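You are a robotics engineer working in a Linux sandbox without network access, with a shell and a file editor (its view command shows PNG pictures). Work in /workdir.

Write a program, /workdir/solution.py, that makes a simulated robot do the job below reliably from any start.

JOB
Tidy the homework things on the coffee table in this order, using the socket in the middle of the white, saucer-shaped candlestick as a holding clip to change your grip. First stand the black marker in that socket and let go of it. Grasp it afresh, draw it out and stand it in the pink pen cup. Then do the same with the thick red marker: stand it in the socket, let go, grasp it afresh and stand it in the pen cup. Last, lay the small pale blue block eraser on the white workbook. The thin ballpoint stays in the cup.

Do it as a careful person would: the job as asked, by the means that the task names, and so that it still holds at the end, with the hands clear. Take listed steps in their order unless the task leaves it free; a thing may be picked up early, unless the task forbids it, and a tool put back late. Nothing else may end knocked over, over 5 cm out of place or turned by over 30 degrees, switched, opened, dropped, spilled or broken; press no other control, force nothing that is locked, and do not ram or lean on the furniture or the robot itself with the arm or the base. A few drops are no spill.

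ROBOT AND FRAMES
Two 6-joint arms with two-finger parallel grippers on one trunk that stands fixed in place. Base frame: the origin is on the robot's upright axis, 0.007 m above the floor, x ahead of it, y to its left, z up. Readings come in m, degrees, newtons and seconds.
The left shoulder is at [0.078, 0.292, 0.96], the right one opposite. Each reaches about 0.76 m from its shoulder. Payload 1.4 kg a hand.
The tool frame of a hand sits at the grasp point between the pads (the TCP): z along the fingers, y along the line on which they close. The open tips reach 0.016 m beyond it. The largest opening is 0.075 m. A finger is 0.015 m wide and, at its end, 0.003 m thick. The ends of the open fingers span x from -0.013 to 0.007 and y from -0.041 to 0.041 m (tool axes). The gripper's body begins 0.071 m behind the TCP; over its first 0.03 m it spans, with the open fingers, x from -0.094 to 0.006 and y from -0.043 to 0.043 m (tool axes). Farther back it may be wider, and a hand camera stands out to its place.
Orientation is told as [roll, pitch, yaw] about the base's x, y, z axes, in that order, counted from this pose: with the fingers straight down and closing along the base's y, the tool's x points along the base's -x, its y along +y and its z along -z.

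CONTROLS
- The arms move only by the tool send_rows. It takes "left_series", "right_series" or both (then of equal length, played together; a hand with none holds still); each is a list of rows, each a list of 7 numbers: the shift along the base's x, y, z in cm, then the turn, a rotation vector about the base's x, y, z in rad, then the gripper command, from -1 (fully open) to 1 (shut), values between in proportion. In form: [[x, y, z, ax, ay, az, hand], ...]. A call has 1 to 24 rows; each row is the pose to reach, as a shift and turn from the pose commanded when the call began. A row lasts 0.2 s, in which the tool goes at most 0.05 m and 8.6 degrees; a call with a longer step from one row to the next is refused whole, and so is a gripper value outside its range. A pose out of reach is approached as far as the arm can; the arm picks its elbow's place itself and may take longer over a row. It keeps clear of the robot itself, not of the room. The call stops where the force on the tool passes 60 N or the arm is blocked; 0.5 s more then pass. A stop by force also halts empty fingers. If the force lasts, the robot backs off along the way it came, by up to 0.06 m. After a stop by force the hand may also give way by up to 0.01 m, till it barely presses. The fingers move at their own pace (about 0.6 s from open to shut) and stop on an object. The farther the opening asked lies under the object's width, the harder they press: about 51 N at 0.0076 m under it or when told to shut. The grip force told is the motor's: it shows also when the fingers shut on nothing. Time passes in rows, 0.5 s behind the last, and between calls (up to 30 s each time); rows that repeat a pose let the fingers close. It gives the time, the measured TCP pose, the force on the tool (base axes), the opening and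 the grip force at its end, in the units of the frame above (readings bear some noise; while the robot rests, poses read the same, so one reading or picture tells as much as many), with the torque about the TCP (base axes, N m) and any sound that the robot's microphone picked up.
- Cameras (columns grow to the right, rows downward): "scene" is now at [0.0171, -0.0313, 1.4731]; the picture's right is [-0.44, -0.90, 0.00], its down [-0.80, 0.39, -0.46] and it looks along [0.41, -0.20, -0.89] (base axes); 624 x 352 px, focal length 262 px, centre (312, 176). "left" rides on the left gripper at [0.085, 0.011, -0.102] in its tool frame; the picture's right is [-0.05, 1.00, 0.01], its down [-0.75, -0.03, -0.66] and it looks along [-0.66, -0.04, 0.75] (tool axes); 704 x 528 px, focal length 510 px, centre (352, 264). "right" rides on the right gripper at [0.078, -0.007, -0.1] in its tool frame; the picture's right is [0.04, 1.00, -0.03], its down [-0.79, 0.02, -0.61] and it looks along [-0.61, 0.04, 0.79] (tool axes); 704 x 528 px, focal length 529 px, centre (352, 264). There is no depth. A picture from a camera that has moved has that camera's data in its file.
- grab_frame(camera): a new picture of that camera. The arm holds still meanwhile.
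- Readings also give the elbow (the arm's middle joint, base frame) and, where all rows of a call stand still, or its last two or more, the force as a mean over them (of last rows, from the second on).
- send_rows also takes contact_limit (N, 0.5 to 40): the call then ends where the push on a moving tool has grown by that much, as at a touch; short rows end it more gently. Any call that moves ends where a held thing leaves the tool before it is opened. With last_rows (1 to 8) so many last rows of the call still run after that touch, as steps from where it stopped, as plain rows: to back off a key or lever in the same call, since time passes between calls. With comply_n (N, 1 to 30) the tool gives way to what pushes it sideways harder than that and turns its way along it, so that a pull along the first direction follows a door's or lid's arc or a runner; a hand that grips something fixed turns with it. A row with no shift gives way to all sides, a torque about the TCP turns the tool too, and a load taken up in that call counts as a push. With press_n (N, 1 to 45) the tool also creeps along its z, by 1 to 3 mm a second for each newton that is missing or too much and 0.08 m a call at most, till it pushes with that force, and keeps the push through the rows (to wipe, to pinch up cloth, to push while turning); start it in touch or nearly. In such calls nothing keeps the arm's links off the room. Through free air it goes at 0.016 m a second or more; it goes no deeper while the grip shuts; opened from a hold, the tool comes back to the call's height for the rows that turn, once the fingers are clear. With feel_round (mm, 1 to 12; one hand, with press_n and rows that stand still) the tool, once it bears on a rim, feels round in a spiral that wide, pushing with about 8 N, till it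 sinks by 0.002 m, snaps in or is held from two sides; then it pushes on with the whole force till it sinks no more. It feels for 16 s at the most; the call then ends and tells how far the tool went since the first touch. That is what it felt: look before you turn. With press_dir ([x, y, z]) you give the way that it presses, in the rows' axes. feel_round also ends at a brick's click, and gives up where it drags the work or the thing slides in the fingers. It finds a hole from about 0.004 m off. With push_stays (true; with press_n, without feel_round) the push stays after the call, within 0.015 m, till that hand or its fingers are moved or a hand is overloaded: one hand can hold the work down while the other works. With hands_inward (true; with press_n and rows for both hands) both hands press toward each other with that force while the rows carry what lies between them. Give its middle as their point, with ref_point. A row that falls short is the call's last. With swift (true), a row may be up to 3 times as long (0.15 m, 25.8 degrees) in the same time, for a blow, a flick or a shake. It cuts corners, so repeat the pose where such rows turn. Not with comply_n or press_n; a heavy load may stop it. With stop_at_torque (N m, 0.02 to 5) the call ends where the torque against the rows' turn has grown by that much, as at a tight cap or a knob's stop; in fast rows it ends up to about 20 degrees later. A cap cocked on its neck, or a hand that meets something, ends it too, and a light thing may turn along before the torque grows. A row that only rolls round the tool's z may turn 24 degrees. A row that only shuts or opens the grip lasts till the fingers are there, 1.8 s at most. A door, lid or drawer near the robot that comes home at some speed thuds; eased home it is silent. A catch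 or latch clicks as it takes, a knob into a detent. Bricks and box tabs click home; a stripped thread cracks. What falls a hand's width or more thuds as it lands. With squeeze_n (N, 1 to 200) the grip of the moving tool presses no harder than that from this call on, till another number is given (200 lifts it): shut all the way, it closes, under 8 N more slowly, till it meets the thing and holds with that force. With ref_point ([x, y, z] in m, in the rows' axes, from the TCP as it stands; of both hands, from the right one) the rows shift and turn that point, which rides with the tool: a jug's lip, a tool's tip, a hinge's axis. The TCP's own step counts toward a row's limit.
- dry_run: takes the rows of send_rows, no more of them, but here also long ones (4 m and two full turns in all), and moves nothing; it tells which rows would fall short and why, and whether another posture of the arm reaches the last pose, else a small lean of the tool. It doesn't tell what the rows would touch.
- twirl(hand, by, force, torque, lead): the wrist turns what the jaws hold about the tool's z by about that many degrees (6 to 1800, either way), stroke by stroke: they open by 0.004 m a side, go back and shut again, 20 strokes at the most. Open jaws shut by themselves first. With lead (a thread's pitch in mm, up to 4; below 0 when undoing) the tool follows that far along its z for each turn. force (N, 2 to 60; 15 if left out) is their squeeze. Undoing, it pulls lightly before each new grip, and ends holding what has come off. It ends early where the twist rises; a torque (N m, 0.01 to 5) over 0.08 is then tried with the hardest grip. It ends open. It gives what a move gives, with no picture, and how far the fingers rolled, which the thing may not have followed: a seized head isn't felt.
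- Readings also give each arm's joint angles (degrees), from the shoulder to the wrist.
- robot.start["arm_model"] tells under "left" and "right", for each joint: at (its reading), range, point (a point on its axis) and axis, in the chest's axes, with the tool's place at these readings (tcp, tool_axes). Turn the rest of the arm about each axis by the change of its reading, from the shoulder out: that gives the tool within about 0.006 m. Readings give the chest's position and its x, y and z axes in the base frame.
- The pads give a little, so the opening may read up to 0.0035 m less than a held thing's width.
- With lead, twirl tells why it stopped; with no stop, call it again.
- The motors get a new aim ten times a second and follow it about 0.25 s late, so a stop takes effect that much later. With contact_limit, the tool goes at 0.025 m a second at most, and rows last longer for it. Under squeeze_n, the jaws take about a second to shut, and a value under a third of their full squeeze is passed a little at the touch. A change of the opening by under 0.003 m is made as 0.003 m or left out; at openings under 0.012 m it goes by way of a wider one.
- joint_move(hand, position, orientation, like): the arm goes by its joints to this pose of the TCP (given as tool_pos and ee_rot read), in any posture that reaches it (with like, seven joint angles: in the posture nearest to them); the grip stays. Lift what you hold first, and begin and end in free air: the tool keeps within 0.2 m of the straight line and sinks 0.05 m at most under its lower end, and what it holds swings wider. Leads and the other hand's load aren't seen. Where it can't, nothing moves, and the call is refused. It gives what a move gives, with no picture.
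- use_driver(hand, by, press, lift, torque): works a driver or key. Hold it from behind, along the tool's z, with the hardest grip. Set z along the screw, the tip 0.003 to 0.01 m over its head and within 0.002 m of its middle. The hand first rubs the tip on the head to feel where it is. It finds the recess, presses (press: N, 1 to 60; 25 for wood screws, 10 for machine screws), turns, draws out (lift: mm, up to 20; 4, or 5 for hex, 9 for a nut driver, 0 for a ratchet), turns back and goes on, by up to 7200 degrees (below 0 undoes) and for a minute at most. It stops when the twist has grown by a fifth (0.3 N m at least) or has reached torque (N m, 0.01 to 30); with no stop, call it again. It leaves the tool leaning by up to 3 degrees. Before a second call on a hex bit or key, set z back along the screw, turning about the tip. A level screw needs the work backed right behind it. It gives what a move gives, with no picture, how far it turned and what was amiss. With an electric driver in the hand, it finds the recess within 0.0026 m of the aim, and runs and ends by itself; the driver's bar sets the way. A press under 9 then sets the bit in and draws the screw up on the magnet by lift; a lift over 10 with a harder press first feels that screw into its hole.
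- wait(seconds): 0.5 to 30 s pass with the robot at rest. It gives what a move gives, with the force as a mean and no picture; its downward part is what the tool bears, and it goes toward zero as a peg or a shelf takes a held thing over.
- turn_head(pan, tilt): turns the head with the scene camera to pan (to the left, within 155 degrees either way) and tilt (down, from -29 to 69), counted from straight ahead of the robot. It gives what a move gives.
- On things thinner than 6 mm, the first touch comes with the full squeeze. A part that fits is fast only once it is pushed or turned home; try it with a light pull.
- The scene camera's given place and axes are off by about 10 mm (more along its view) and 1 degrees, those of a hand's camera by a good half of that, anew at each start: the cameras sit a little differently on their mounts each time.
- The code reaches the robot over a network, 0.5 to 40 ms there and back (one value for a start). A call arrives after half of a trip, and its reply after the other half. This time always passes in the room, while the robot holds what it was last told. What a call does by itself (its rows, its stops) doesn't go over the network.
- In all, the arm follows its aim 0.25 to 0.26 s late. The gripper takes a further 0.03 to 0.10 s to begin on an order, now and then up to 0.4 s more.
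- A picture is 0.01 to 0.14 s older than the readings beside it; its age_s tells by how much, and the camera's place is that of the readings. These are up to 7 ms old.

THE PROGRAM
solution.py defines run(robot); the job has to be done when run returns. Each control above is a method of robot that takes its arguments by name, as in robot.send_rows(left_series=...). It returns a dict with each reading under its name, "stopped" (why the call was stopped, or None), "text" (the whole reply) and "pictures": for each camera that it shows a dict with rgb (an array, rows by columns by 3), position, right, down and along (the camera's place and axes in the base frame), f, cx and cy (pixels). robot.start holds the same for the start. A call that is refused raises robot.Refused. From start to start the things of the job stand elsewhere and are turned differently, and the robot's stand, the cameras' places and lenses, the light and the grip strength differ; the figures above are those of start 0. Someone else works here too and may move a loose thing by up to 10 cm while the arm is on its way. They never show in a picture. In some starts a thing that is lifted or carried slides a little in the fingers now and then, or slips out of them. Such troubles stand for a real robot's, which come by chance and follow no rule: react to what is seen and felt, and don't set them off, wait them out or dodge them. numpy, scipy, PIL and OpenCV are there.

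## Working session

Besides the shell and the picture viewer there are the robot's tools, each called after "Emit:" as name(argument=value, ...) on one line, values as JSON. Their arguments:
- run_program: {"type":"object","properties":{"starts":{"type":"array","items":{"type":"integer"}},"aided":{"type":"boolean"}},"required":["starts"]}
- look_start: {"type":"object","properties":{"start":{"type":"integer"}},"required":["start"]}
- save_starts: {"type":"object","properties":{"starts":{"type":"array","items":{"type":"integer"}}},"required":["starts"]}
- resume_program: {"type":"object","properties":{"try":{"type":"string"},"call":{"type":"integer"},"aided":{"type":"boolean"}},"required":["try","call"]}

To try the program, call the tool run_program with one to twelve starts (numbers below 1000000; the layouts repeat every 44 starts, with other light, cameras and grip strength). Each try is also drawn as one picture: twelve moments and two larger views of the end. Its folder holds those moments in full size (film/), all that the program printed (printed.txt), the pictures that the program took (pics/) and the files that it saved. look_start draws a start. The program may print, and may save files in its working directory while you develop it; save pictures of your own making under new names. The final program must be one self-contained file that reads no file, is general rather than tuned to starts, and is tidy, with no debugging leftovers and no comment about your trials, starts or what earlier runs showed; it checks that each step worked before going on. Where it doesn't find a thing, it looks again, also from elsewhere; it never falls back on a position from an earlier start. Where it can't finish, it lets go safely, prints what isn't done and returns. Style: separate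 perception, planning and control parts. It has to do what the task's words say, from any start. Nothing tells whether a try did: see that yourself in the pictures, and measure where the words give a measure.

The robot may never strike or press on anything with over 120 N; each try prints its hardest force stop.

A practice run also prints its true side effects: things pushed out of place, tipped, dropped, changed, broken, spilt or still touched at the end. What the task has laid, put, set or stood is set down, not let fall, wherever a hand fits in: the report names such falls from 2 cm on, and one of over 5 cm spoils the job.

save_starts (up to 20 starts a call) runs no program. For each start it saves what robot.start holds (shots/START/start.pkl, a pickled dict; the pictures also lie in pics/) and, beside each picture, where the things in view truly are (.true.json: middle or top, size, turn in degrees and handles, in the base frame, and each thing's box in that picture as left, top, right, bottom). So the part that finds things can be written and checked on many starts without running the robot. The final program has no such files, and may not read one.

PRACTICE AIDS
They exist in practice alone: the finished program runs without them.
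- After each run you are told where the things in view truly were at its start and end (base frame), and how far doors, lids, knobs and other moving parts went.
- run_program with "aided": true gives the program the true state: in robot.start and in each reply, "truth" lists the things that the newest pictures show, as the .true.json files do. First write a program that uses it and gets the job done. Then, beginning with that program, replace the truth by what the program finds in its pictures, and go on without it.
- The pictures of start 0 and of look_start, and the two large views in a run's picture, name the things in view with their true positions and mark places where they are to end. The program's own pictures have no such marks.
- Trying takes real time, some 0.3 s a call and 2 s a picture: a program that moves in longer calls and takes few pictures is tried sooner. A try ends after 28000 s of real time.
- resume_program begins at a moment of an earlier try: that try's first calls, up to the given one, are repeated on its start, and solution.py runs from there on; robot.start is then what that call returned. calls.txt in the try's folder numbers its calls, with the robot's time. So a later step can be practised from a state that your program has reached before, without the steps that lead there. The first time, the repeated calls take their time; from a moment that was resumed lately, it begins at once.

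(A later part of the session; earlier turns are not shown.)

```bash
cd /workdir/dev && ls && wc -l parts/* && cat parts/p2_fit.py
```

```text
ba
ba.py
ba2.py
ba3.py
ba4.py
ba5.py
ba6.py
ba7.py
base.py
blk.py
box2.py
boxpose.py
build.sh
cols.pkl
data
devtail.py
dump.py
e1.py
e10.py
e11.py
e12.py
e13.py
e14.py
e15.py
e16.py
e17.py
e18.py
e19.py
e2.py
e20.py
e3.py
e4.py
e5.py
e6.py
e7.py
e8.py
e9.py
ed.py
ev.py
feas.py
fin.py
fr.py
fz.py
hv.py
ins.py
kin.py
lay.png
lib.py
m0.png
m1.png
m2.png
mont.py
moves.py
o0
o1
o1.txt
ov.py
parts
parts_old
parts_v2
parts_v3
parts_v4
plot.py
pr1.py
pr2.py
pr3.py
probe.pkl
probe_tail.py
prof.py
reach.py
replay.py
s1.py
s2.py
s3.py
s4.py
s5.py
s6.py
sb.py
short.py
shp.py
st.py
steps.py
t13.py
t_balls.py
t_cal.py
t_dev.py
t_e2.py
t_e3.py
t_er.py
t_err.py
t_ew.py
t_held.py
t_hole.py
t_lag.py
t_lag2.py
t_lie.py
t_noise.py
t_pen.py
t_plan.py
t_prof.py
t_prof2.py
t_re.py
t_scene.py
t_seq.py
t_shape.py
t_sock.py
t_stand.py
t_wb.py
t_wb0.py
t_wb2.py
t_wb3.py
t_wb4.py
t_wb5.py
t_x.py
tab.py
take.py
tp.py
tp0.txt
tp1.txt
tr.sh
truth.py
v.py
v0.pkl
v_0.pkl
v_16.pkl
v_2.pkl
v_23.pkl
w.py
w_0.pkl
w_16.pkl
w_2.pkl
w_23.pkl
   210 parts/p1_geometry.py
   521 parts/p2_fit.py
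   130 parts/p2b_pens.py
   252 parts/p3_world.py
   401 parts/p4_plan.py
   179 parts/p5_control.py
   501 parts/p6_job.py
  2194 total


# ======================================================================================
# Perception, 1: what is estimated
# ======================================================================================

class Unknown:
    """Numbers that are estimated, with a prior belief that they are near zero."""

    def __init__(self, *sigma):
        self.sigma = np.maximum(sigma, 1e-7)
        self.value = np.zeros(len(sigma))


def lathe(*profile):
    """Corner points of a convex solid of revolution about z, from (radius, height) pairs."""
    ring = heading(np.linspace(0, 2 * np.pi, 36, endpoint=False))
    return np.vstack([radius * ring + height * Z for radius, height in profile])


def block(length, width, height):
    return np.array(list(itertools.product((-.5, .5), (-.5, .5), (0, 1)))) * [length, width, height]


class Kind:
    """What a thing looks like: its convex shape, the cue that shows its edge, its colour test."""

    def __init__(self, name, corners, cue, colour, size_sigma=(0.005, 0.005), yaw_step=180):
        self.name, self.corners, self.cue, self.colour = name, corners, cue, colour
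        self.size = Unknown(*size_sigma)
        self.size_axes = [0, 1, 2] if len(size_sigma) == 3 else [0, 0, 1]
        self.yaws = np.arange(0, 180, yaw_step) * DEG
        self.rest = np.eye(4)

    def sized(self, points):
        return points * (1 + self.size.value[..., None, self.size_axes])

    def extent(self):
        return np.ptp(self.sized(self.corners), axis=0)


class Pen(Kind):
    """A pen's z runs from its middle to its cap; at rest it lies along x."""

    def __init__(self, name, length, radius, cue, colour):
        stations, radii = np.array([-0.5, 0.22, 0.5]) * length, np.array([0.92, 1, 0.62]) * radius
        super().__init__(name, lathe(*zip(radii, stations)), cue, colour, (0.03, 0.003), yaw_step=1.5)
        self.length, self.radius = length, radius
        self.rest = shift(radius * Z) @ turn(np.pi / 2 * Y)
        z = np.linspace(-0.485, 0.485, 40).reshape(4, 1, 10) * length
        y = np.where(z < stations[1], 0.93 * radius, np.interp(z, stations, radii)) * [[1], [-1]]
        self.flanks = (times(y, Y) + times(z, Z)).reshape(8, 10, 3)
        arc = heading(np.linspace(-40, 40, 7) * DEG)
        self.marks = radii[:, None, None] * arc + times(stations, Z)[:, None]


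def whitish(r, g, b):
    return np.min([r, g, b], 0) > np.maximum(45, 0.6 * np.max([r, g, b], 0))


def reddish(r, g, b):
    return r > 1.15 * g + 10


def pale_blue(r, g, b):
    """Blue, or washed out by the sun."""
    return (b > 50) & (b > 0.98 * r) & (g > 0.98 * r) | (np.min([r, g, b], 0) > 175)


def partly_black(r, g, b):
    """For rows of pixels across a pen, which mirrors other colours on most of its width."""
    return ((r < 1.15 * g + 8) & (b < 1.4 * g + 8) & (g < 170)).any(-1)


def red_not_black(r, g, b):
    return reddish(r, g, b).any(-1) & ~partly_black(r, g, b)


def any_colour(r, g, b):
    return r >= 0


CANDLESTICK = Kind('candlestick', lathe((0.0584, 0.009)), 'white', whitish)
SOCKET = Kind('socket', place(shift(0.033 * Z) @ turn(-0.19 * Y), lathe((0.011, 0))), 'dark', any_colour)
CUP = Kind('pen cup', lathe((0.0355, 0.0515), (0.0431, 0.125)), 'red', reddish)
WORKBOOK = Kind('workbook', block(0.297, 0.21, 0.014), 'white', whitish, (0.01, 0.01, 0.01), 1.5)
ERASER = Kind('eraser', block(0.060, 0.0225, 0.026), 'blue', pale_blue, (0.06, 0.07, 0.07), 6)
BLACK = Pen('black marker', 0.215, 0.0075, 'bluish', partly_black)
RED = Pen('red marker', 0.185, 0.0075, 'red', red_not_black)
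BALLPOINT = Pen('ballpoint', 0.175, 0.004, 'dark', lambda r, g, b: any_colour(r, g, b).any(-1))

SOCKET_FLOOR, SOCKET_TOP = 0.005, 0.035
CUP_FLOOR, CUP_TOP, CUP_FLOOR_RADIUS, CUP_TOP_RADIUS = 0.004, 0.125, 0.0215, 0.040


class Table:
    """The table top; its height is measured, starting from that of a usual coffee table."""

    def __init__(self):
        self.error = Unknown(0.04)

    def height(self):
        return 0.43 + self.error.value[..., 0]

    def pose(self, view=None):
        return shift(times(self.height(), Z))

    def unknowns(self):
        return [self.error]


class InHand:
    """The carrier of whatever rides with the hand that takes the picture."""

    def pose(self, view):
        return view.tool()

    def unknowns(self):
        return []


class Body:
    """A thing whose pose on its carrier is known up to an error that is estimated."""

    def __init__(self, kind, carrier, guess, sigma):
        self.kind, self.carrier, self.guess, self.error = kind, carrier, guess, Unknown(*sigma)
        self.cue, self.score = kind.cue, 0.0
        self.mark_share = 0.15 if isinstance(carrier, Body) else 0.5

    def local(self):
        return self.guess @ nudge(self.error.value)

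    def pose(self, view=None):
        return self.carrier.pose(view) @ self.local()

    def position(self):
        return origin(self.pose())

    def corners(self):
        return place(self.pose(), self.kind.sized(self.kind.corners))

    def in_camera(self, view, points):
        return place(inverse(view.camera()) @ self.pose(view), self.kind.sized(points))

    def unknowns(self):
        return [self.error, self.kind.size, *self.carrier.unknowns()]

    def silhouette(self, pixels):
        """Indices of the corners along the outline, given the corners' pixels."""
        hull = cv2.convexHull(pixels.astype(np.float32), returnPoints=False)[:, 0]
        return np.r_[hull, hull[0]]


class Held(Body):
    """A thing between the pads: it can slide along them and turn about their line."""

    def __init__(self, kind, held):
        self.pivot = frame(held[:3, :3], 0.006 * Z)
        sigma = [0.0012, 0.0005, 0.0025, 0.7 * DEG, 1 * DEG, 0]
        super().__init__(kind, InHand(), inverse(self.pivot) @ held, sigma)

    def local(self):
        return self.pivot @ nudge(self.error.value) @ self.guess

    def grip(self):
        """The tool's pose in the frame at a pen's lower end."""
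        return shift(self.kind.length / 2 * Z) @ inverse(self.local())


class Finger(Body):
    """A finger's outline as the hand's own camera sees it: outer edge, tip, inner edge."""

    EDGE = np.array([(6.1, 20.9, -47), (5.9, 7, -13.2), (5.4, 2.7, 13.7), (5, 1.3, 15),
                     (3.8, 0.1, 14.6), (-4.3, -0.6, 12.6), (-19.6, 0.2, -0.2), (-45, 2, -28)]) / 1000

    def __init__(self, sign, opening):
        edge = (self.EDGE + opening / 2 * Y) * [1, sign, 1]
        super().__init__(Kind('finger', edge, 'steady', any_colour), InHand(), np.eye(4), np.zeros(6))

    def silhouette(self, pixels):
        return np.arange(len(pixels))


# ======================================================================================
# Perception, 2: pictures, and the fitting of outlines to their edges
# ======================================================================================

# Each cue turns a picture into one in which a thing is lighter than its ground,
# scaled so that a faint edge has a slope of about 1: (function of r, g, b; blur in pixels).
CUES = {
    'white': (lambda r, g, b: np.minimum(g, b) / 7, 0.7),
    'red': (lambda r, g, b: (r - g) / 5, 0.7),
    'blue': (lambda r, g, b: (1.6 * b - 0.6 * r) / 6, 0.7),
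    'bluish': (lambda r, g, b: np.log((b + 15) / (r + 15)) / 0.007, 1.2),
    'blue on white': (lambda r, g, b: np.log((b + 15) / (r + 15)) / 0.02, 0.9),
    'dark': (lambda r, g, b: -np.log(r + g + 2 * b + 80) / 0.05, 0.7),
}
CUE_ON_PAPER = {'blue': 'blue on white', 'bluish': 'dark', 'red': 'red'}


def sample(image, pixels, mode=cv2.INTER_LINEAR):
    count = pixels.size // 2
    where = np.zeros((count // 256 + 1, 256, 2), np.float32)
    where.reshape(-1, 2)[:count] = np.clip(pixels, -9999, 9999).reshape(-1, 2)
    values = cv2.remap(image, where, None, mode).reshape((-1,) + image.shape[2:])
    return values[:count].reshape(pixels.shape[:-1] + image.shape[2:])


def slopes_of(image):
    return np.dstack([cv2.Sobel(image, -1, 1, 0), cv2.Sobel(image, -1, 0, 1)]) / 8


def edge_strength(across, along):
    """The slope across an outline, as far as the picture's edge runs the outline's way."""
    return np.maximum(across - 1.5 * abs(along), 0)


def saturate(strength):
    return strength / (strength + 1)


class View:
    """One picture; subclasses know where its camera was."""

    def __init__(self, picture):
        self.rgb, self.focal = picture['rgb'], picture['f']
        self.centre = np.array([picture['cx'], picture['cy']]) - 0.5
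        axes = Rotation.from_matrix(np.transpose([picture[k] for k in ('right', 'down', 'along')]))
        self.told = frame(axes.as_matrix(), picture['position'])
        self.free = np.pad(np.ones(np.subtract(self.rgb.shape[:2], 4), np.uint8), 2)
        self.known_edges = []

    def pixels(self, points):
        return points[..., :2] / np.maximum(points[..., 2:], 0.01) * self.focal + self.centre

    def project(self, points):
        return self.pixels(place(inverse(self.camera()), points))

    def rays(self, pixels):
        """Directions in the camera's axes."""
        return unit(np.concatenate([(pixels - self.centre) / self.focal, 0 * pixels[..., :1] + 1], -1))

    def on_level(self, pixels, height):
        camera = self.camera()
        rays = self.rays(pixels) @ camera[:3, :3].T
        return origin(camera) + times((height - camera[2, 3]) / np.minimum(rays[..., 2], -0.05), rays)

    def shows(self, pixels):
        return sample(self.free, pixels, cv2.INTER_NEAREST) > 0

    @functools.lru_cache(maxsize=10)
    def cue(self, name):
        """The cue's picture and its slopes."""
        function, blur = CUES[name]
        image = cv2.GaussianBlur(function(*cv2.split(self.rgb.astype(np.float32))), (0, 0), blur)
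        return image, slopes_of(image)

    @functools.lru_cache(maxsize=4)
    def colours(self):
        """Lightness and two hues, and their slopes along the rows and along the columns."""
        r, g, b = cv2.split(np.log(self.rgb.astype(np.float32) + 18))
        parts = ((r + g + b) / 0.11, 0.6), ((r - g) / 0.05, 1.0), ((b - r) / 0.02, 1.2)
        image = np.dstack([cv2.GaussianBlur(part, (0, 0), blur) for part, blur in parts])
        return image, [np.ascontiguousarray(slopes) for slopes in np.dsplit(slopes_of(image), 2)]

    def duplicate(self):
        """The same view with a mask of its own."""
        view = copy.copy(self)
        view.free = self.free.copy()
        return view

    def hide(self, pixels, margin):
        polygon = [np.clip(pixels, -9999, 9999).round().astype(np.int32)]
        cv2.fillPoly(self.free, polygon, 0)
        cv2.polylines(self.free, polygon, True, 0, 2 * margin)


class SceneView(View):
    def __init__(self, picture, mount_error):
        super().__init__(picture)
        self.mount_error, self.slack = mount_error, Unknown(*[0.003] * 3, *[0.2 * DEG] * 3)

    def camera(self):
        return self.told @ nudge(self.mount_error.value + self.slack.value)

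    def unknowns(self):
        return [self.mount_error, self.slack]


class Calibration:
    """How an arm's root, its joints and its camera's mount differ from what the robot tells."""

    def __init__(self, side):
        self.nominal, self.done = Linkage(side), False
        self.root_error = Unknown(0.009, 0.003, 0.003, 0.003, 0.006, 0.003)
        self.joint_error = Unknown(*np.array([1, 1.3, 2.2, 3.5, 2, 3]) * DEG)
        self.mount_error = Unknown(0.006, 0.006, 0.012, *[0.6 * DEG] * 3)

    def linkage(self):
        root_error = nudge(self.root_error.value) @ turn(ROOT_LEAN * Y)
        return Linkage(self.nominal.side, root_error, self.joint_error.value)

    def unknowns(self):
        return [self.root_error, self.joint_error, self.mount_error]


class HandView(View):
    def __init__(self, picture, calibration, told_joints, backlash, opening):
        super().__init__(picture)
        self.calibration, self.opening = calibration, opening
        self.joints = told_joints + backlash + calibration.nominal.droop(told_joints)
        self.told_mount = inverse(calibration.nominal.tool(told_joints)) @ self.told
        self.slack = Unknown(*[0.06 * DEG] * 6)

    def tool(self):
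        error = self.calibration.joint_error.value + self.slack.value
        return self.calibration.linkage().tool(self.joints + error)

    def mount(self):
        return self.told_mount @ nudge(self.calibration.mount_error.value)

    def camera(self):
        return self.tool() @ self.mount()

    def unknowns(self):
        return self.calibration.unknowns() + [self.slack]

    def hide_hand(self, margin=3):
        """Mask the hand and nothing else."""
        self.free = np.pad(np.ones(np.subtract(self.rgb.shape[:2], 4), np.uint8), 2)
        base = np.array([(-0.075, 0.002, -0.06), (0.006, 0, -0.08), (0.006, 0.028, -0.07)])
        finger = np.vstack([Finger.EDGE, base]) + (self.opening / 2 + 0.001 * (margin == 0)) * Y
        body = np.array([(6, -70, -67), (6, 70, -67), (6, 70, -120), (6, -70, -120)]) / 1000
        for part in (finger, finger * [1, -1, 1], body):
            self.hide(self.pixels(place(inverse(self.mount()), part)), margin)


class Outline:
    """Points on a body's silhouette in one view, and the picture's edges that match them."""

    def __init__(self, body, view):
        self.body, self.view = body, view
        corners = body.kind.corners
        seen = body.in_camera(view, corners)
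        pixels = view.pixels(seen)
        order = body.silhouette(pixels)
        sides = np.diff(pixels[order], axis=0)
        way = np.r_[0, np.cumsum(norm(np.diff(seen[order], axis=0)))]
        count = int(np.clip(norm(sides).sum() / 2.5, 32, 200))
        at = np.interp((np.arange(count) + 0.5) / count * way[-1], way, np.arange(len(way)))
        side, part = at.astype(int), (at % 1)[:, None]
        a, b = order[side], order[side + 1]
        self.points = corners[a] + part * (corners[b] - corners[a])
        self.pixels = view.pixels(seen[a] + part * (seen[b] - seen[a]))
        self.normals = unit(sides[side, ::-1] * [1, -1])
        self.visible = view.shows(self.pixels)
        self.weights = np.zeros(count)

    def strength(self, pixels):
        """How strong an edge like the outline's the picture has at these pixels."""
        cue = self.body.cue
        slope = sample(self.view.cue(cue)[1], pixels)
        across, along = (ndimage.uniform_filter1d(dot(slope, direction), 3, mode='wrap')
                         for direction in (-self.normals, self.normals[:, ::-1] * [1, -1]))
        return edge_strength(abs(across) if cue == 'steady' else across, along) * self.view.shows(pixels)

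    def support(self, faint=1.0):
        """From 0 to 1, how well each point lies on an edge, with the unknowns as they are now."""
        return saturate(self.strength(self.view.pixels(self.body.in_camera(self.view, self.points))) / faint)

    def match(self, reach):
        """Move each point along its normal to the best edge within reach."""
        steps = np.linspace(-reach, reach, 25)
        strength = self.strength(self.pixels + steps[:, None, None] * self.normals)
        best = (np.sqrt(strength) * (1 - 0.25 * (steps[:, None] / reach) ** 2)).argmax(0)
        self.pixels = self.pixels + times(steps[best], self.normals)
        self.weights = saturate(strength.T[np.arange(len(best)), best]) * self.visible
        return self

    def score(self, reach=1.0):
        """From 0 to 1, how much of the visible outline, on all its sides, lies on edges."""
        if self.visible.mean() < 0.15:
            return 0.0
        steps = np.linspace(-reach, reach, 2 * int(np.ceil(reach)) + 1)
        support = saturate(self.strength(self.pixels + steps[:, None, None] * self.normals).max(0))
        support, normals = support[self.visible], self.normals[self.visible]
        lopsided = norm((support - support.mean()) @ normals) / len(support)
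        return (support.mean() - 0.7 * lopsided) * min(1, 0.6 + 0.6 * self.visible.mean())

    def has_its_colour(self):
        seen = self.pixels[self.visible]
        if len(seen) < 5:
            return False
        inside = 0.65 * seen + 0.35 * seen.mean(0)
        colours = sample(self.view.rgb, inside).astype(float)
        return self.body.kind.colour(*colours.T).mean() > 0.4

    def misfit(self):
        return dot(self.view.pixels(self.body.in_camera(self.view, self.points)) - self.pixels,
                   self.normals)

    def unknowns(self):
        return self.body.unknowns() + self.view.unknowns()


def linearise(function, unknowns, step=1e-6):
    """The function's value and its slopes, from one call on a stack of changed unknowns."""
    values = [u.value for u in unknowns]
    count = sum(map(len, values))
    changes = np.split(step * np.eye(count + 1, count, -1), np.cumsum([len(v) for v in values]), 1)
    for u, change in zip(unknowns, changes):
        u.value = u.value + change
    result = function()
    for u, value in zip(unknowns, values):
        u.value = value
    return result[0], (result[1:] - result[0]) / step


def adjust(outlines, unknowns, tolerance, rounds=2):
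    """Robust least squares: change the unknowns so that the outlines lie on their edges."""
    ends = np.cumsum([len(u.value) for u in unknowns])
    columns = {u: np.arange(end - len(u.value), end) for u, end in zip(unknowns, ends)}
    sigma = np.concatenate([u.sigma for u in unknowns])
    for _ in range(rounds):
        matrix = np.eye(len(sigma))
        pull = -np.concatenate([u.value for u in unknowns]) / sigma
        for outline in outlines:
            used = [u for u in outline.unknowns() if u in columns]
            misfit, slopes = linearise(outline.misfit, used)
            index = np.concatenate([columns[u] for u in used])
            slopes = slopes * sigma[index, None]
            weights = 0.2 * outline.weights / (1 + (misfit / tolerance) ** 2) ** 2
            matrix[np.ix_(index, index)] += (slopes * weights) @ slopes.T
            pull[index] -= (slopes * weights) @ misfit
        step = np.linalg.solve(matrix, pull) * sigma
        for u in unknowns:
            u.value = u.value + step[columns[u]]


def fit(bodies, views, unknowns, reaches=(6, 4, 2.5, 2)):
    """Pull the bodies' outlines onto the pictures' edges; gives the matched outlines."""
    for reach in reaches:
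        outlines = [Outline(body, view).match(reach) for body in bodies for view in views]
        adjust(outlines, unknowns, reach)
    for outline in outlines:
        outline.weights = outline.weights / (1 + (outline.misfit() / 1.5) ** 2) ** 2
    return outlines


def best_fit(bodies, views, least):
    """Fit each of these guesses to the views; gives the one that fits best, if well enough."""
    best = None
    for body in bodies:
        fit([body], views, [body.error])
        outlines = [Outline(body, view) for view in views]
        body.score = np.mean([o.score() * o.has_its_colour() for o in outlines])
        if body.score > least:
            best, least = body, body.score
    return best


def fit_fingers(views):
    """Find the camera's mount from the open fingers, the only edges that all views share."""
    doubled = 0
    for view in views:
        slope = view.cue('dark')[1] @ [1, 1j]
        doubled = doubled + slope ** 2 / (abs(slope) ** 2 + 0.3) / len(views)
    slope = 12 * np.sqrt(doubled) * abs(doubled) ** 1.5
    steady = np.dstack([slope.real, slope.imag]).astype(np.float32)
    view = views[0].duplicate()
    view.cue = lambda name: (None, steady)
    fingers = [Finger(sign, view.opening) for sign in (1, -1)]
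    error = view.calibration.mount_error
    outlines = [Outline(finger, view) for finger in fingers]
    across = np.arange(-0.016, 0.0161, 0.0008)
    trials = []
    for depth in np.arange(-0.03, 0.031, 0.003):
        error.value = np.stack(grid(across, across, depth, 0, 0, 0), -1)
        support = sum(outline.support().mean(-1) for outline in outlines)
        trials.append((support.max(), tuple(error.value[support.argmax()])))
    error.value = np.array(max(trials)[1])
    return fit(fingers, [view], [error], reaches=(5, 4, 3, 2, 2))


def sweep(view, make, centre, radius, count):
    """The best few places and turns on the table for an outline, as bodies made by `make`."""
    first = make(centre, 0.0)
    corners = first.corners()
    level, reach = corners[:, 2].mean(), norm(np.ptp(corners, axis=0))
    centre = np.r_[centre[:2], level]
    cell = max(0.0016, 0.7 * norm(centre - origin(view.camera())) / view.focal)
    inner, border = int(radius / cell), int(0.6 * reach / cell)
    ticks = np.arange(-inner - border, inner + border + 1) * cell
    pixels = view.project(centre + times(ticks[None, :], X) + times(ticks[:, None], Y))
    slope = slopes_of(sample(view.cue(first.cue)[0], pixels))
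    free = cv2.erode(view.shows(pixels).astype(np.float32), np.ones((3, 3)))
    edges = []
    for c, s, _ in heading(np.arange(24) * 15 * DEG).tolist():
        strength = edge_strength(-c * slope[..., 0] - s * slope[..., 1], s * slope[..., 0] - c * slope[..., 1])
        edges.append(saturate(strength) * free)
    size = 2 * inner + 1
    scores = []
    for yaw in first.kind.yaws:
        spots = view.on_level(Outline(make(centre, yaw), view).pixels, level) - centre
        normals = np.cross(Z, np.roll(spots, -1, 0) - np.roll(spots, 1, 0))
        bins = np.round(np.arctan2(normals[:, 1], normals[:, 0]) / (15 * DEG)).astype(int) % 24
        halves = (spots @ heading(yaw + np.pi / 2) > 0).astype(int)
        cells = np.clip(np.round(spots / cell).astype(int) + border, 0, 2 * border)
        support, seen = np.zeros((2, 2, size, size), np.float32)
        for i in np.linspace(0, len(spots) - 1, 48).astype(int):
            window = np.s_[cells[i, 1]:cells[i, 1] + size, cells[i, 0]:cells[i, 0] + size]
            support[halves[i]] += edges[bins[i]][window]
            seen[halves[i]] += free[window]
        support /= seen + 8
        scores.append(support[0] * support[1])
    scores = np.array(scores)
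    top = scores.max(0)
    rows, columns = np.nonzero((top == ndimage.maximum_filter(top, 9)) & (top > 0.02))
    order = np.argsort(-top[rows, columns])[:count]
    return [make(centre + cell * np.array([c - inner, r - inner, 0]), first.kind.yaws[scores[:, r, c].argmax()])
            for r, c in zip(rows[order], columns[order])]
```

```bash
cd /workdir/dev && cat parts/p3_world.py
```

```text
# ======================================================================================
# Perception, 4: where the things are
# ======================================================================================

UNSURE_LIFTS = (-0.05, -0.025, 0.0, 0.025, 0.05)


def pen_ends(pose, pen):
    """The plain end and the cap end."""
    return place(pose, np.outer([-0.5, 0.5], pen.length * Z))


def run_together(a, b):
    """Whether two pens would take up the same room over a good part of their length."""
    spine = np.linspace(*pen_ends(a.pose(), a.kind), 20)
    return (segment_distance(spine, *pen_ends(b.pose(), b.kind)) < 0.012).mean() > 0.3


def footing(body):
    """The level frame under a resting thing."""
    pose = body.pose() @ inverse(body.kind.rest)
    return shift(origin(pose)) @ turn(np.arctan2(pose[1, 0], pose[0, 0]) * Z)


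def ways_to_stand(pen, holder):
    """Places of the lower end, and directions, that a pen can take in a holder."""
    if holder is CANDLESTICK:
        slopes = disc(0.64, 0.011)
        return times(SOCKET_FLOOR + 0.006 * norm(slopes), Z) - 0.013 * slopes, unit(Z + slopes)
    feet, tops = (disc(radius - pen.radius + 0.003, 0.003) for radius in (CUP_FLOOR_RADIUS, CUP_TOP_RADIUS))
    if pen is BALLPOINT:
        tops = (CUP_TOP_RADIUS - pen.radius) * heading(np.arange(0, 360, 3) * DEG)
    foot, top = grid(range(len(feet)), range(len(tops)))
    return feet[foot] + CUP_FLOOR * Z, unit(tops[top] - feet[foot] + (CUP_TOP - CUP_FLOOR) * Z)


class World:
    """The things' places and the cameras' errors, adjusted together over all sightings."""

    def __init__(self):
        self.table = Table()
        self.things = {}
        self.sightings = []
        self.supported, self.last_place = [], {}
        self.scene_mount = Unknown(0.01, 0.01, 0.015, *[1 * DEG] * 3)

    def on_workbook(self, points):
        if WORKBOOK not in self.things:
            return False
        offsets = place(inverse(footing(self.things[WORKBOOK])), np.atleast_2d(points))
        return bool(np.all(abs(offsets[:, :2]) < WORKBOOK.extent()[:2] / 2))

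    def resting(self, kind, position, yaw, play, lift=0.0):
        """A thing that rests on the table or the workbook; play is how far its height may seem off."""
        on_paper = kind in (BLACK, RED, ERASER) and self.on_workbook(position)
        lift = lift + on_paper * WORKBOOK.extent()[2]
        guess = shift(position * LEVEL + lift * Z) @ turn(yaw * Z) @ kind.rest
        if isinstance(kind, Pen):
            sigma = [play, 0.03, 0.03, 0.2, 0.7 * DEG, 0]
        else:
            sigma = [0.03, 0.03, play, 3 * play, 3 * play, 0.2 * (len(kind.yaws) > 1)]
        body = Body(kind, self.table, guess, sigma)
        if on_paper:
            body.cue = CUE_ON_PAPER[kind.cue]
        return body

    def detect(self, view, kind, centre, radius, lifts=(0.0,), least=0.45):
        """Search the table round a point for a resting thing, in one picture."""
        play = 0.02 if lifts is UNSURE_LIFTS else 0.005
        guesses = []
        for lift in lifts:
            guesses += sweep(view, lambda at, yaw: self.resting(kind, at, yaw, play, lift),
                             centre, radius, 5 if len(lifts) == 1 else 2)
        return best_fit(guesses, [view], least)

    def detect_pen(self, view, pen, centre, radius):
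        """Search the table round a point for a lying marker, in one picture."""
        guesses = sweep(view, lambda at, yaw: self.resting(pen, at, yaw, 0.003), centre, radius, 10)
        found = []
        for base in map(footing, guesses + [self.things[pen]] if pen in self.things else guesses):
            for flip in (0, np.pi):
                body = self.resting(pen, origin(base), turn_of(base)[2] + flip, 0.003)
                found.append(climb(body, [view], ACROSS_FINELY, LENGTHWISE, ACROSS, LENGTHWISE,
                                   ACROSS_FINELY, SHIFT_FINELY))
        found = [body for body in found if pen_colour(body, [view]) > 0.55]
        if pen is BLACK and RED in self.things:
            found = [body for body in found if not run_together(body, self.things[RED])]
        return most_alike(found, 0.48)

    def track_pen(self, view, pen):
        """Refine a marker's place sideways from a picture of a part of it; tells whether it is there."""
        known = self.things[pen]
        body = Body(pen, known.carrier, known.local(), [0.002, 0.002, 0.003, DEG, DEG, 0])
        towards = place(inverse(body.pose()), origin(view.camera())[None])[0]
        if known.carrier is not self.table:
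            body.guess = body.guess @ turn(np.arctan2(towards[1], towards[0]) * Z)
        climb(body, [view], ACROSS, {SLIDE: (0.012, 0.0006)}, ACROSS_FINELY)
        flanks, marks = pen_edges(body, view)
        body.error.value[SLIDE] = 0
        there = np.nansum(flanks) > 0.45 * max(2, np.isfinite(flanks).sum()) and not np.all(marks < 0.25)
        if there and pen_colour(body, [view]) >= 0.5:
            self.things[pen] = body
        return self.things[pen] is body

    def detect_socket(self, view, known, radius):
        """Find the candlestick near a known place by its hole, where little else of it shows."""
        x, y, _ = origin(view.camera()) - known.position()
        facing = shift(origin(known.local())) @ turn(np.arctan2(y, x) * Z)
        found = Body(CANDLESTICK, self.table, facing, [radius / 2, radius / 2, 0, 0, 0, 0])
        parts = [found, Body(SOCKET, found, np.eye(4), np.zeros(6))]
        outlines = [Outline(part, view) for part in parts]
        offsets = np.linspace(-radius, radius, 41)
        found.error.value = np.stack(grid(offsets, offsets, 0, 0, 0, 0), -1)
        support = sum(outline.support(3).mean(-1) for outline in outlines)
        found.error.value = found.error.value[(support - 4 * norm(found.error.value)).argmax()]
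        fit(parts, [view], [found.error], reaches=(3, 2, 2))
        rim, hole = (Outline(part, view) for part in parts)
        view.known_edges.append(hole.pixels)
        return found if max(rim.score(), hole.score()) > 0.5 else None

    def put(self, kind, base):
        """Believe from now on that a thing rests at this footing, whatever was sighted before."""
        self.things[kind] = self.resting(kind, origin(base), turn_of(base)[2], 0.001)
        for pen in self.pens_in(kind):
            pen.carrier = self.things[kind]

    def sighted(self, found, view, same_within=0.01):
        """Take in a detection; gives how far the thing is from where it was believed to be."""
        kind, known = found.kind, self.things.get(found.kind)
        gap = ground_gap(found, known) if known else np.inf
        self.last_place[kind] = found.position()
        if isinstance(kind, Pen):
            self.things[kind] = found
            return gap
        if gap > same_within:
            self.put(kind, footing(found))
        elif len(kind.yaws) > 1 and dot(axis(footing(found), 0), axis(footing(known), 0)) < 0:
            found = reverse(found)
        outline, = fit([found], [view], [found.error], reaches=(2.5, 2))
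        outline.body = self.things[kind]
        outline.weights *= 1.0 if kind is CANDLESTICK else 0.4
        self.sightings.append(outline)
        return gap

    def refine(self):
        """Adjust everything to all sightings, and drop those that don't agree with the rest."""
        while self.sightings:
            unknowns = list(dict.fromkeys(u for s in self.sightings for u in s.unknowns()))
            adjust(self.sightings, unknowns, tolerance=1000, rounds=3)
            errors = [np.average(s.misfit() ** 2, weights=s.weights + 1e-9) for s in self.sightings]
            if max(errors) < 2.5 ** 2:
                return
            del self.sightings[np.argmax(errors)]

    def shift_pens(self, offset):
        """Lying pens have no part in the adjustment; this lets them follow what it has shifted."""
        for kind, body in self.things.items():
            if isinstance(kind, Pen) and body.carrier is self.table:
                body.guess = shift(offset * LEVEL) @ body.guess

    def standing(self, pen, holder, foot, lean):
        """A pen that stands in a holder, with its lower end at foot (holder's axes)."""
        guess = shift(foot + lean * pen.length / 2) @ swing(Z, lean)
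        sigma = [0.004, 0.004, 0.0015, 2.5 * DEG, 2.5 * DEG, 0]
        return Body(pen, self.things[holder], guess, sigma)

    def detect_standing(self, views, pen, holder):
        """Find how a pen stands in the socket or in the cup."""
        def rough_promise(feet, leans):
            trials = self.standing(pen, holder, feet, leans)
            return pen_contrast(trials, views) * (pen_colour(trials, views, 0.15) > 0.4)

        feet, leans = ways_to_stand(pen, holder)
        promise = in_batches(rough_promise, feet, leans)
        short_list = np.argsort(-promise)[:1000]
        feet, leans = feet[short_list], leans[short_list]
        promise = promise[short_list] * pen_likeness(self.standing(pen, holder, feet, leans), views)
        found = []
        for _ in range(6):
            best = promise.argmax()
            found.append(climb(self.standing(pen, holder, feet[best], leans[best]), views,
                               *[PITCH_FINELY, ACROSS_FINELY, SHIFT_FINELY] * 2))
            promise[norm(leans - leans[best]) < 0.04] = 0
        found = [body for body in found if pen_colour(body, views, 0.15) > 0.4]
        return most_alike(found, 0.33 + 0.4 / len(views))

    def sight_standing(self, views, pen, holder):
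        """Update the pens believed to be in a holder, and this one; gives those that are seen."""
        seen = []
        for kind in (BLACK, RED, BALLPOINT):
            if kind is BALLPOINT:
                views = [view.duplicate() for view in views]
                for view, marker in itertools.product(views, seen):
                    view.hide(Outline(self.things[marker], view).pixels, margin=2)
            found = (kind is pen or self.holder_of(kind) is holder) and self.detect_standing(views, kind, holder)
            if found:
                self.things[kind] = found
                seen.append(kind)
        return seen

    def shows_on_paper(self, view):
        """Whether blue shows where the eraser is believed to be; its sunlit sides look like paper."""
        rim = Outline(self.things[ERASER], view).pixels
        inside, around = (rim.mean(0) + np.multiply.outer(scales, rim - rim.mean(0))
                          for scales in (np.linspace(0.3, 1.1, 9), [1.6, 2]))
        blueness = view.cue('blue on white')[0]
        paper = np.quantile(sample(blueness, around), 0.8)
        return ((sample(blueness, inside) > paper + 3) & view.shows(inside)).mean() > 0.06

    def holder_of(self, kind):
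        return getattr(getattr(self.things.get(kind), 'carrier', None), 'kind', None)

    def pens_in(self, holder):
        return [body for kind, body in self.things.items() if self.holder_of(kind) is holder]

    def capsules(self, without=()):
        """The things as obstacles: (one end, other end, radius)."""
        found = []
        for kind, body in self.things.items():
            pose = body.pose()
            if kind in without:
                continue
            if isinstance(kind, Pen):
                found.append((*pen_ends(pose, kind), kind.radius))
            elif kind is CUP:
                found.append((*place(pose, np.outer([0.03, 0.1], Z)), 0.046))
                if BALLPOINT not in self.things:
                    found.append((*place(pose, np.outer([0.13, 0.13], Z)), 0.068))
            elif kind is CANDLESTICK:
                found.append((*place(pose, np.outer([-0.05, -0.05], Z)), 0.09))
            elif kind is ERASER:
                found.append((*place(pose, np.outer([-0.022, 0.022], X) + 0.013 * Z), 0.018))
            else:
                for y in np.linspace(-0.093, 0.093, 7):
                    found.append((*place(pose, np.outer([-0.138, 0.138], X) + y * Y), 0.017))
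        return found


def reverse(body):
    """The same resting thing, turned end for end."""
    rest = body.kind.rest
    guess = body.local() @ inverse(rest) @ turn(np.pi * Z) @ rest
    return Body(body.kind, body.carrier, guess, body.error.sigma)


def ground_gap(a, b):
    """How far apart two estimates of a resting thing are; along a pen it counts less."""
    change = inverse(footing(b)) @ footing(a)
    weights = [0.4, 1, 0] if isinstance(a.kind, Pen) else LEVEL
    return norm(origin(change) * weights) + 0.3 * a.kind.extent().max() * abs(change[1, 0])
```

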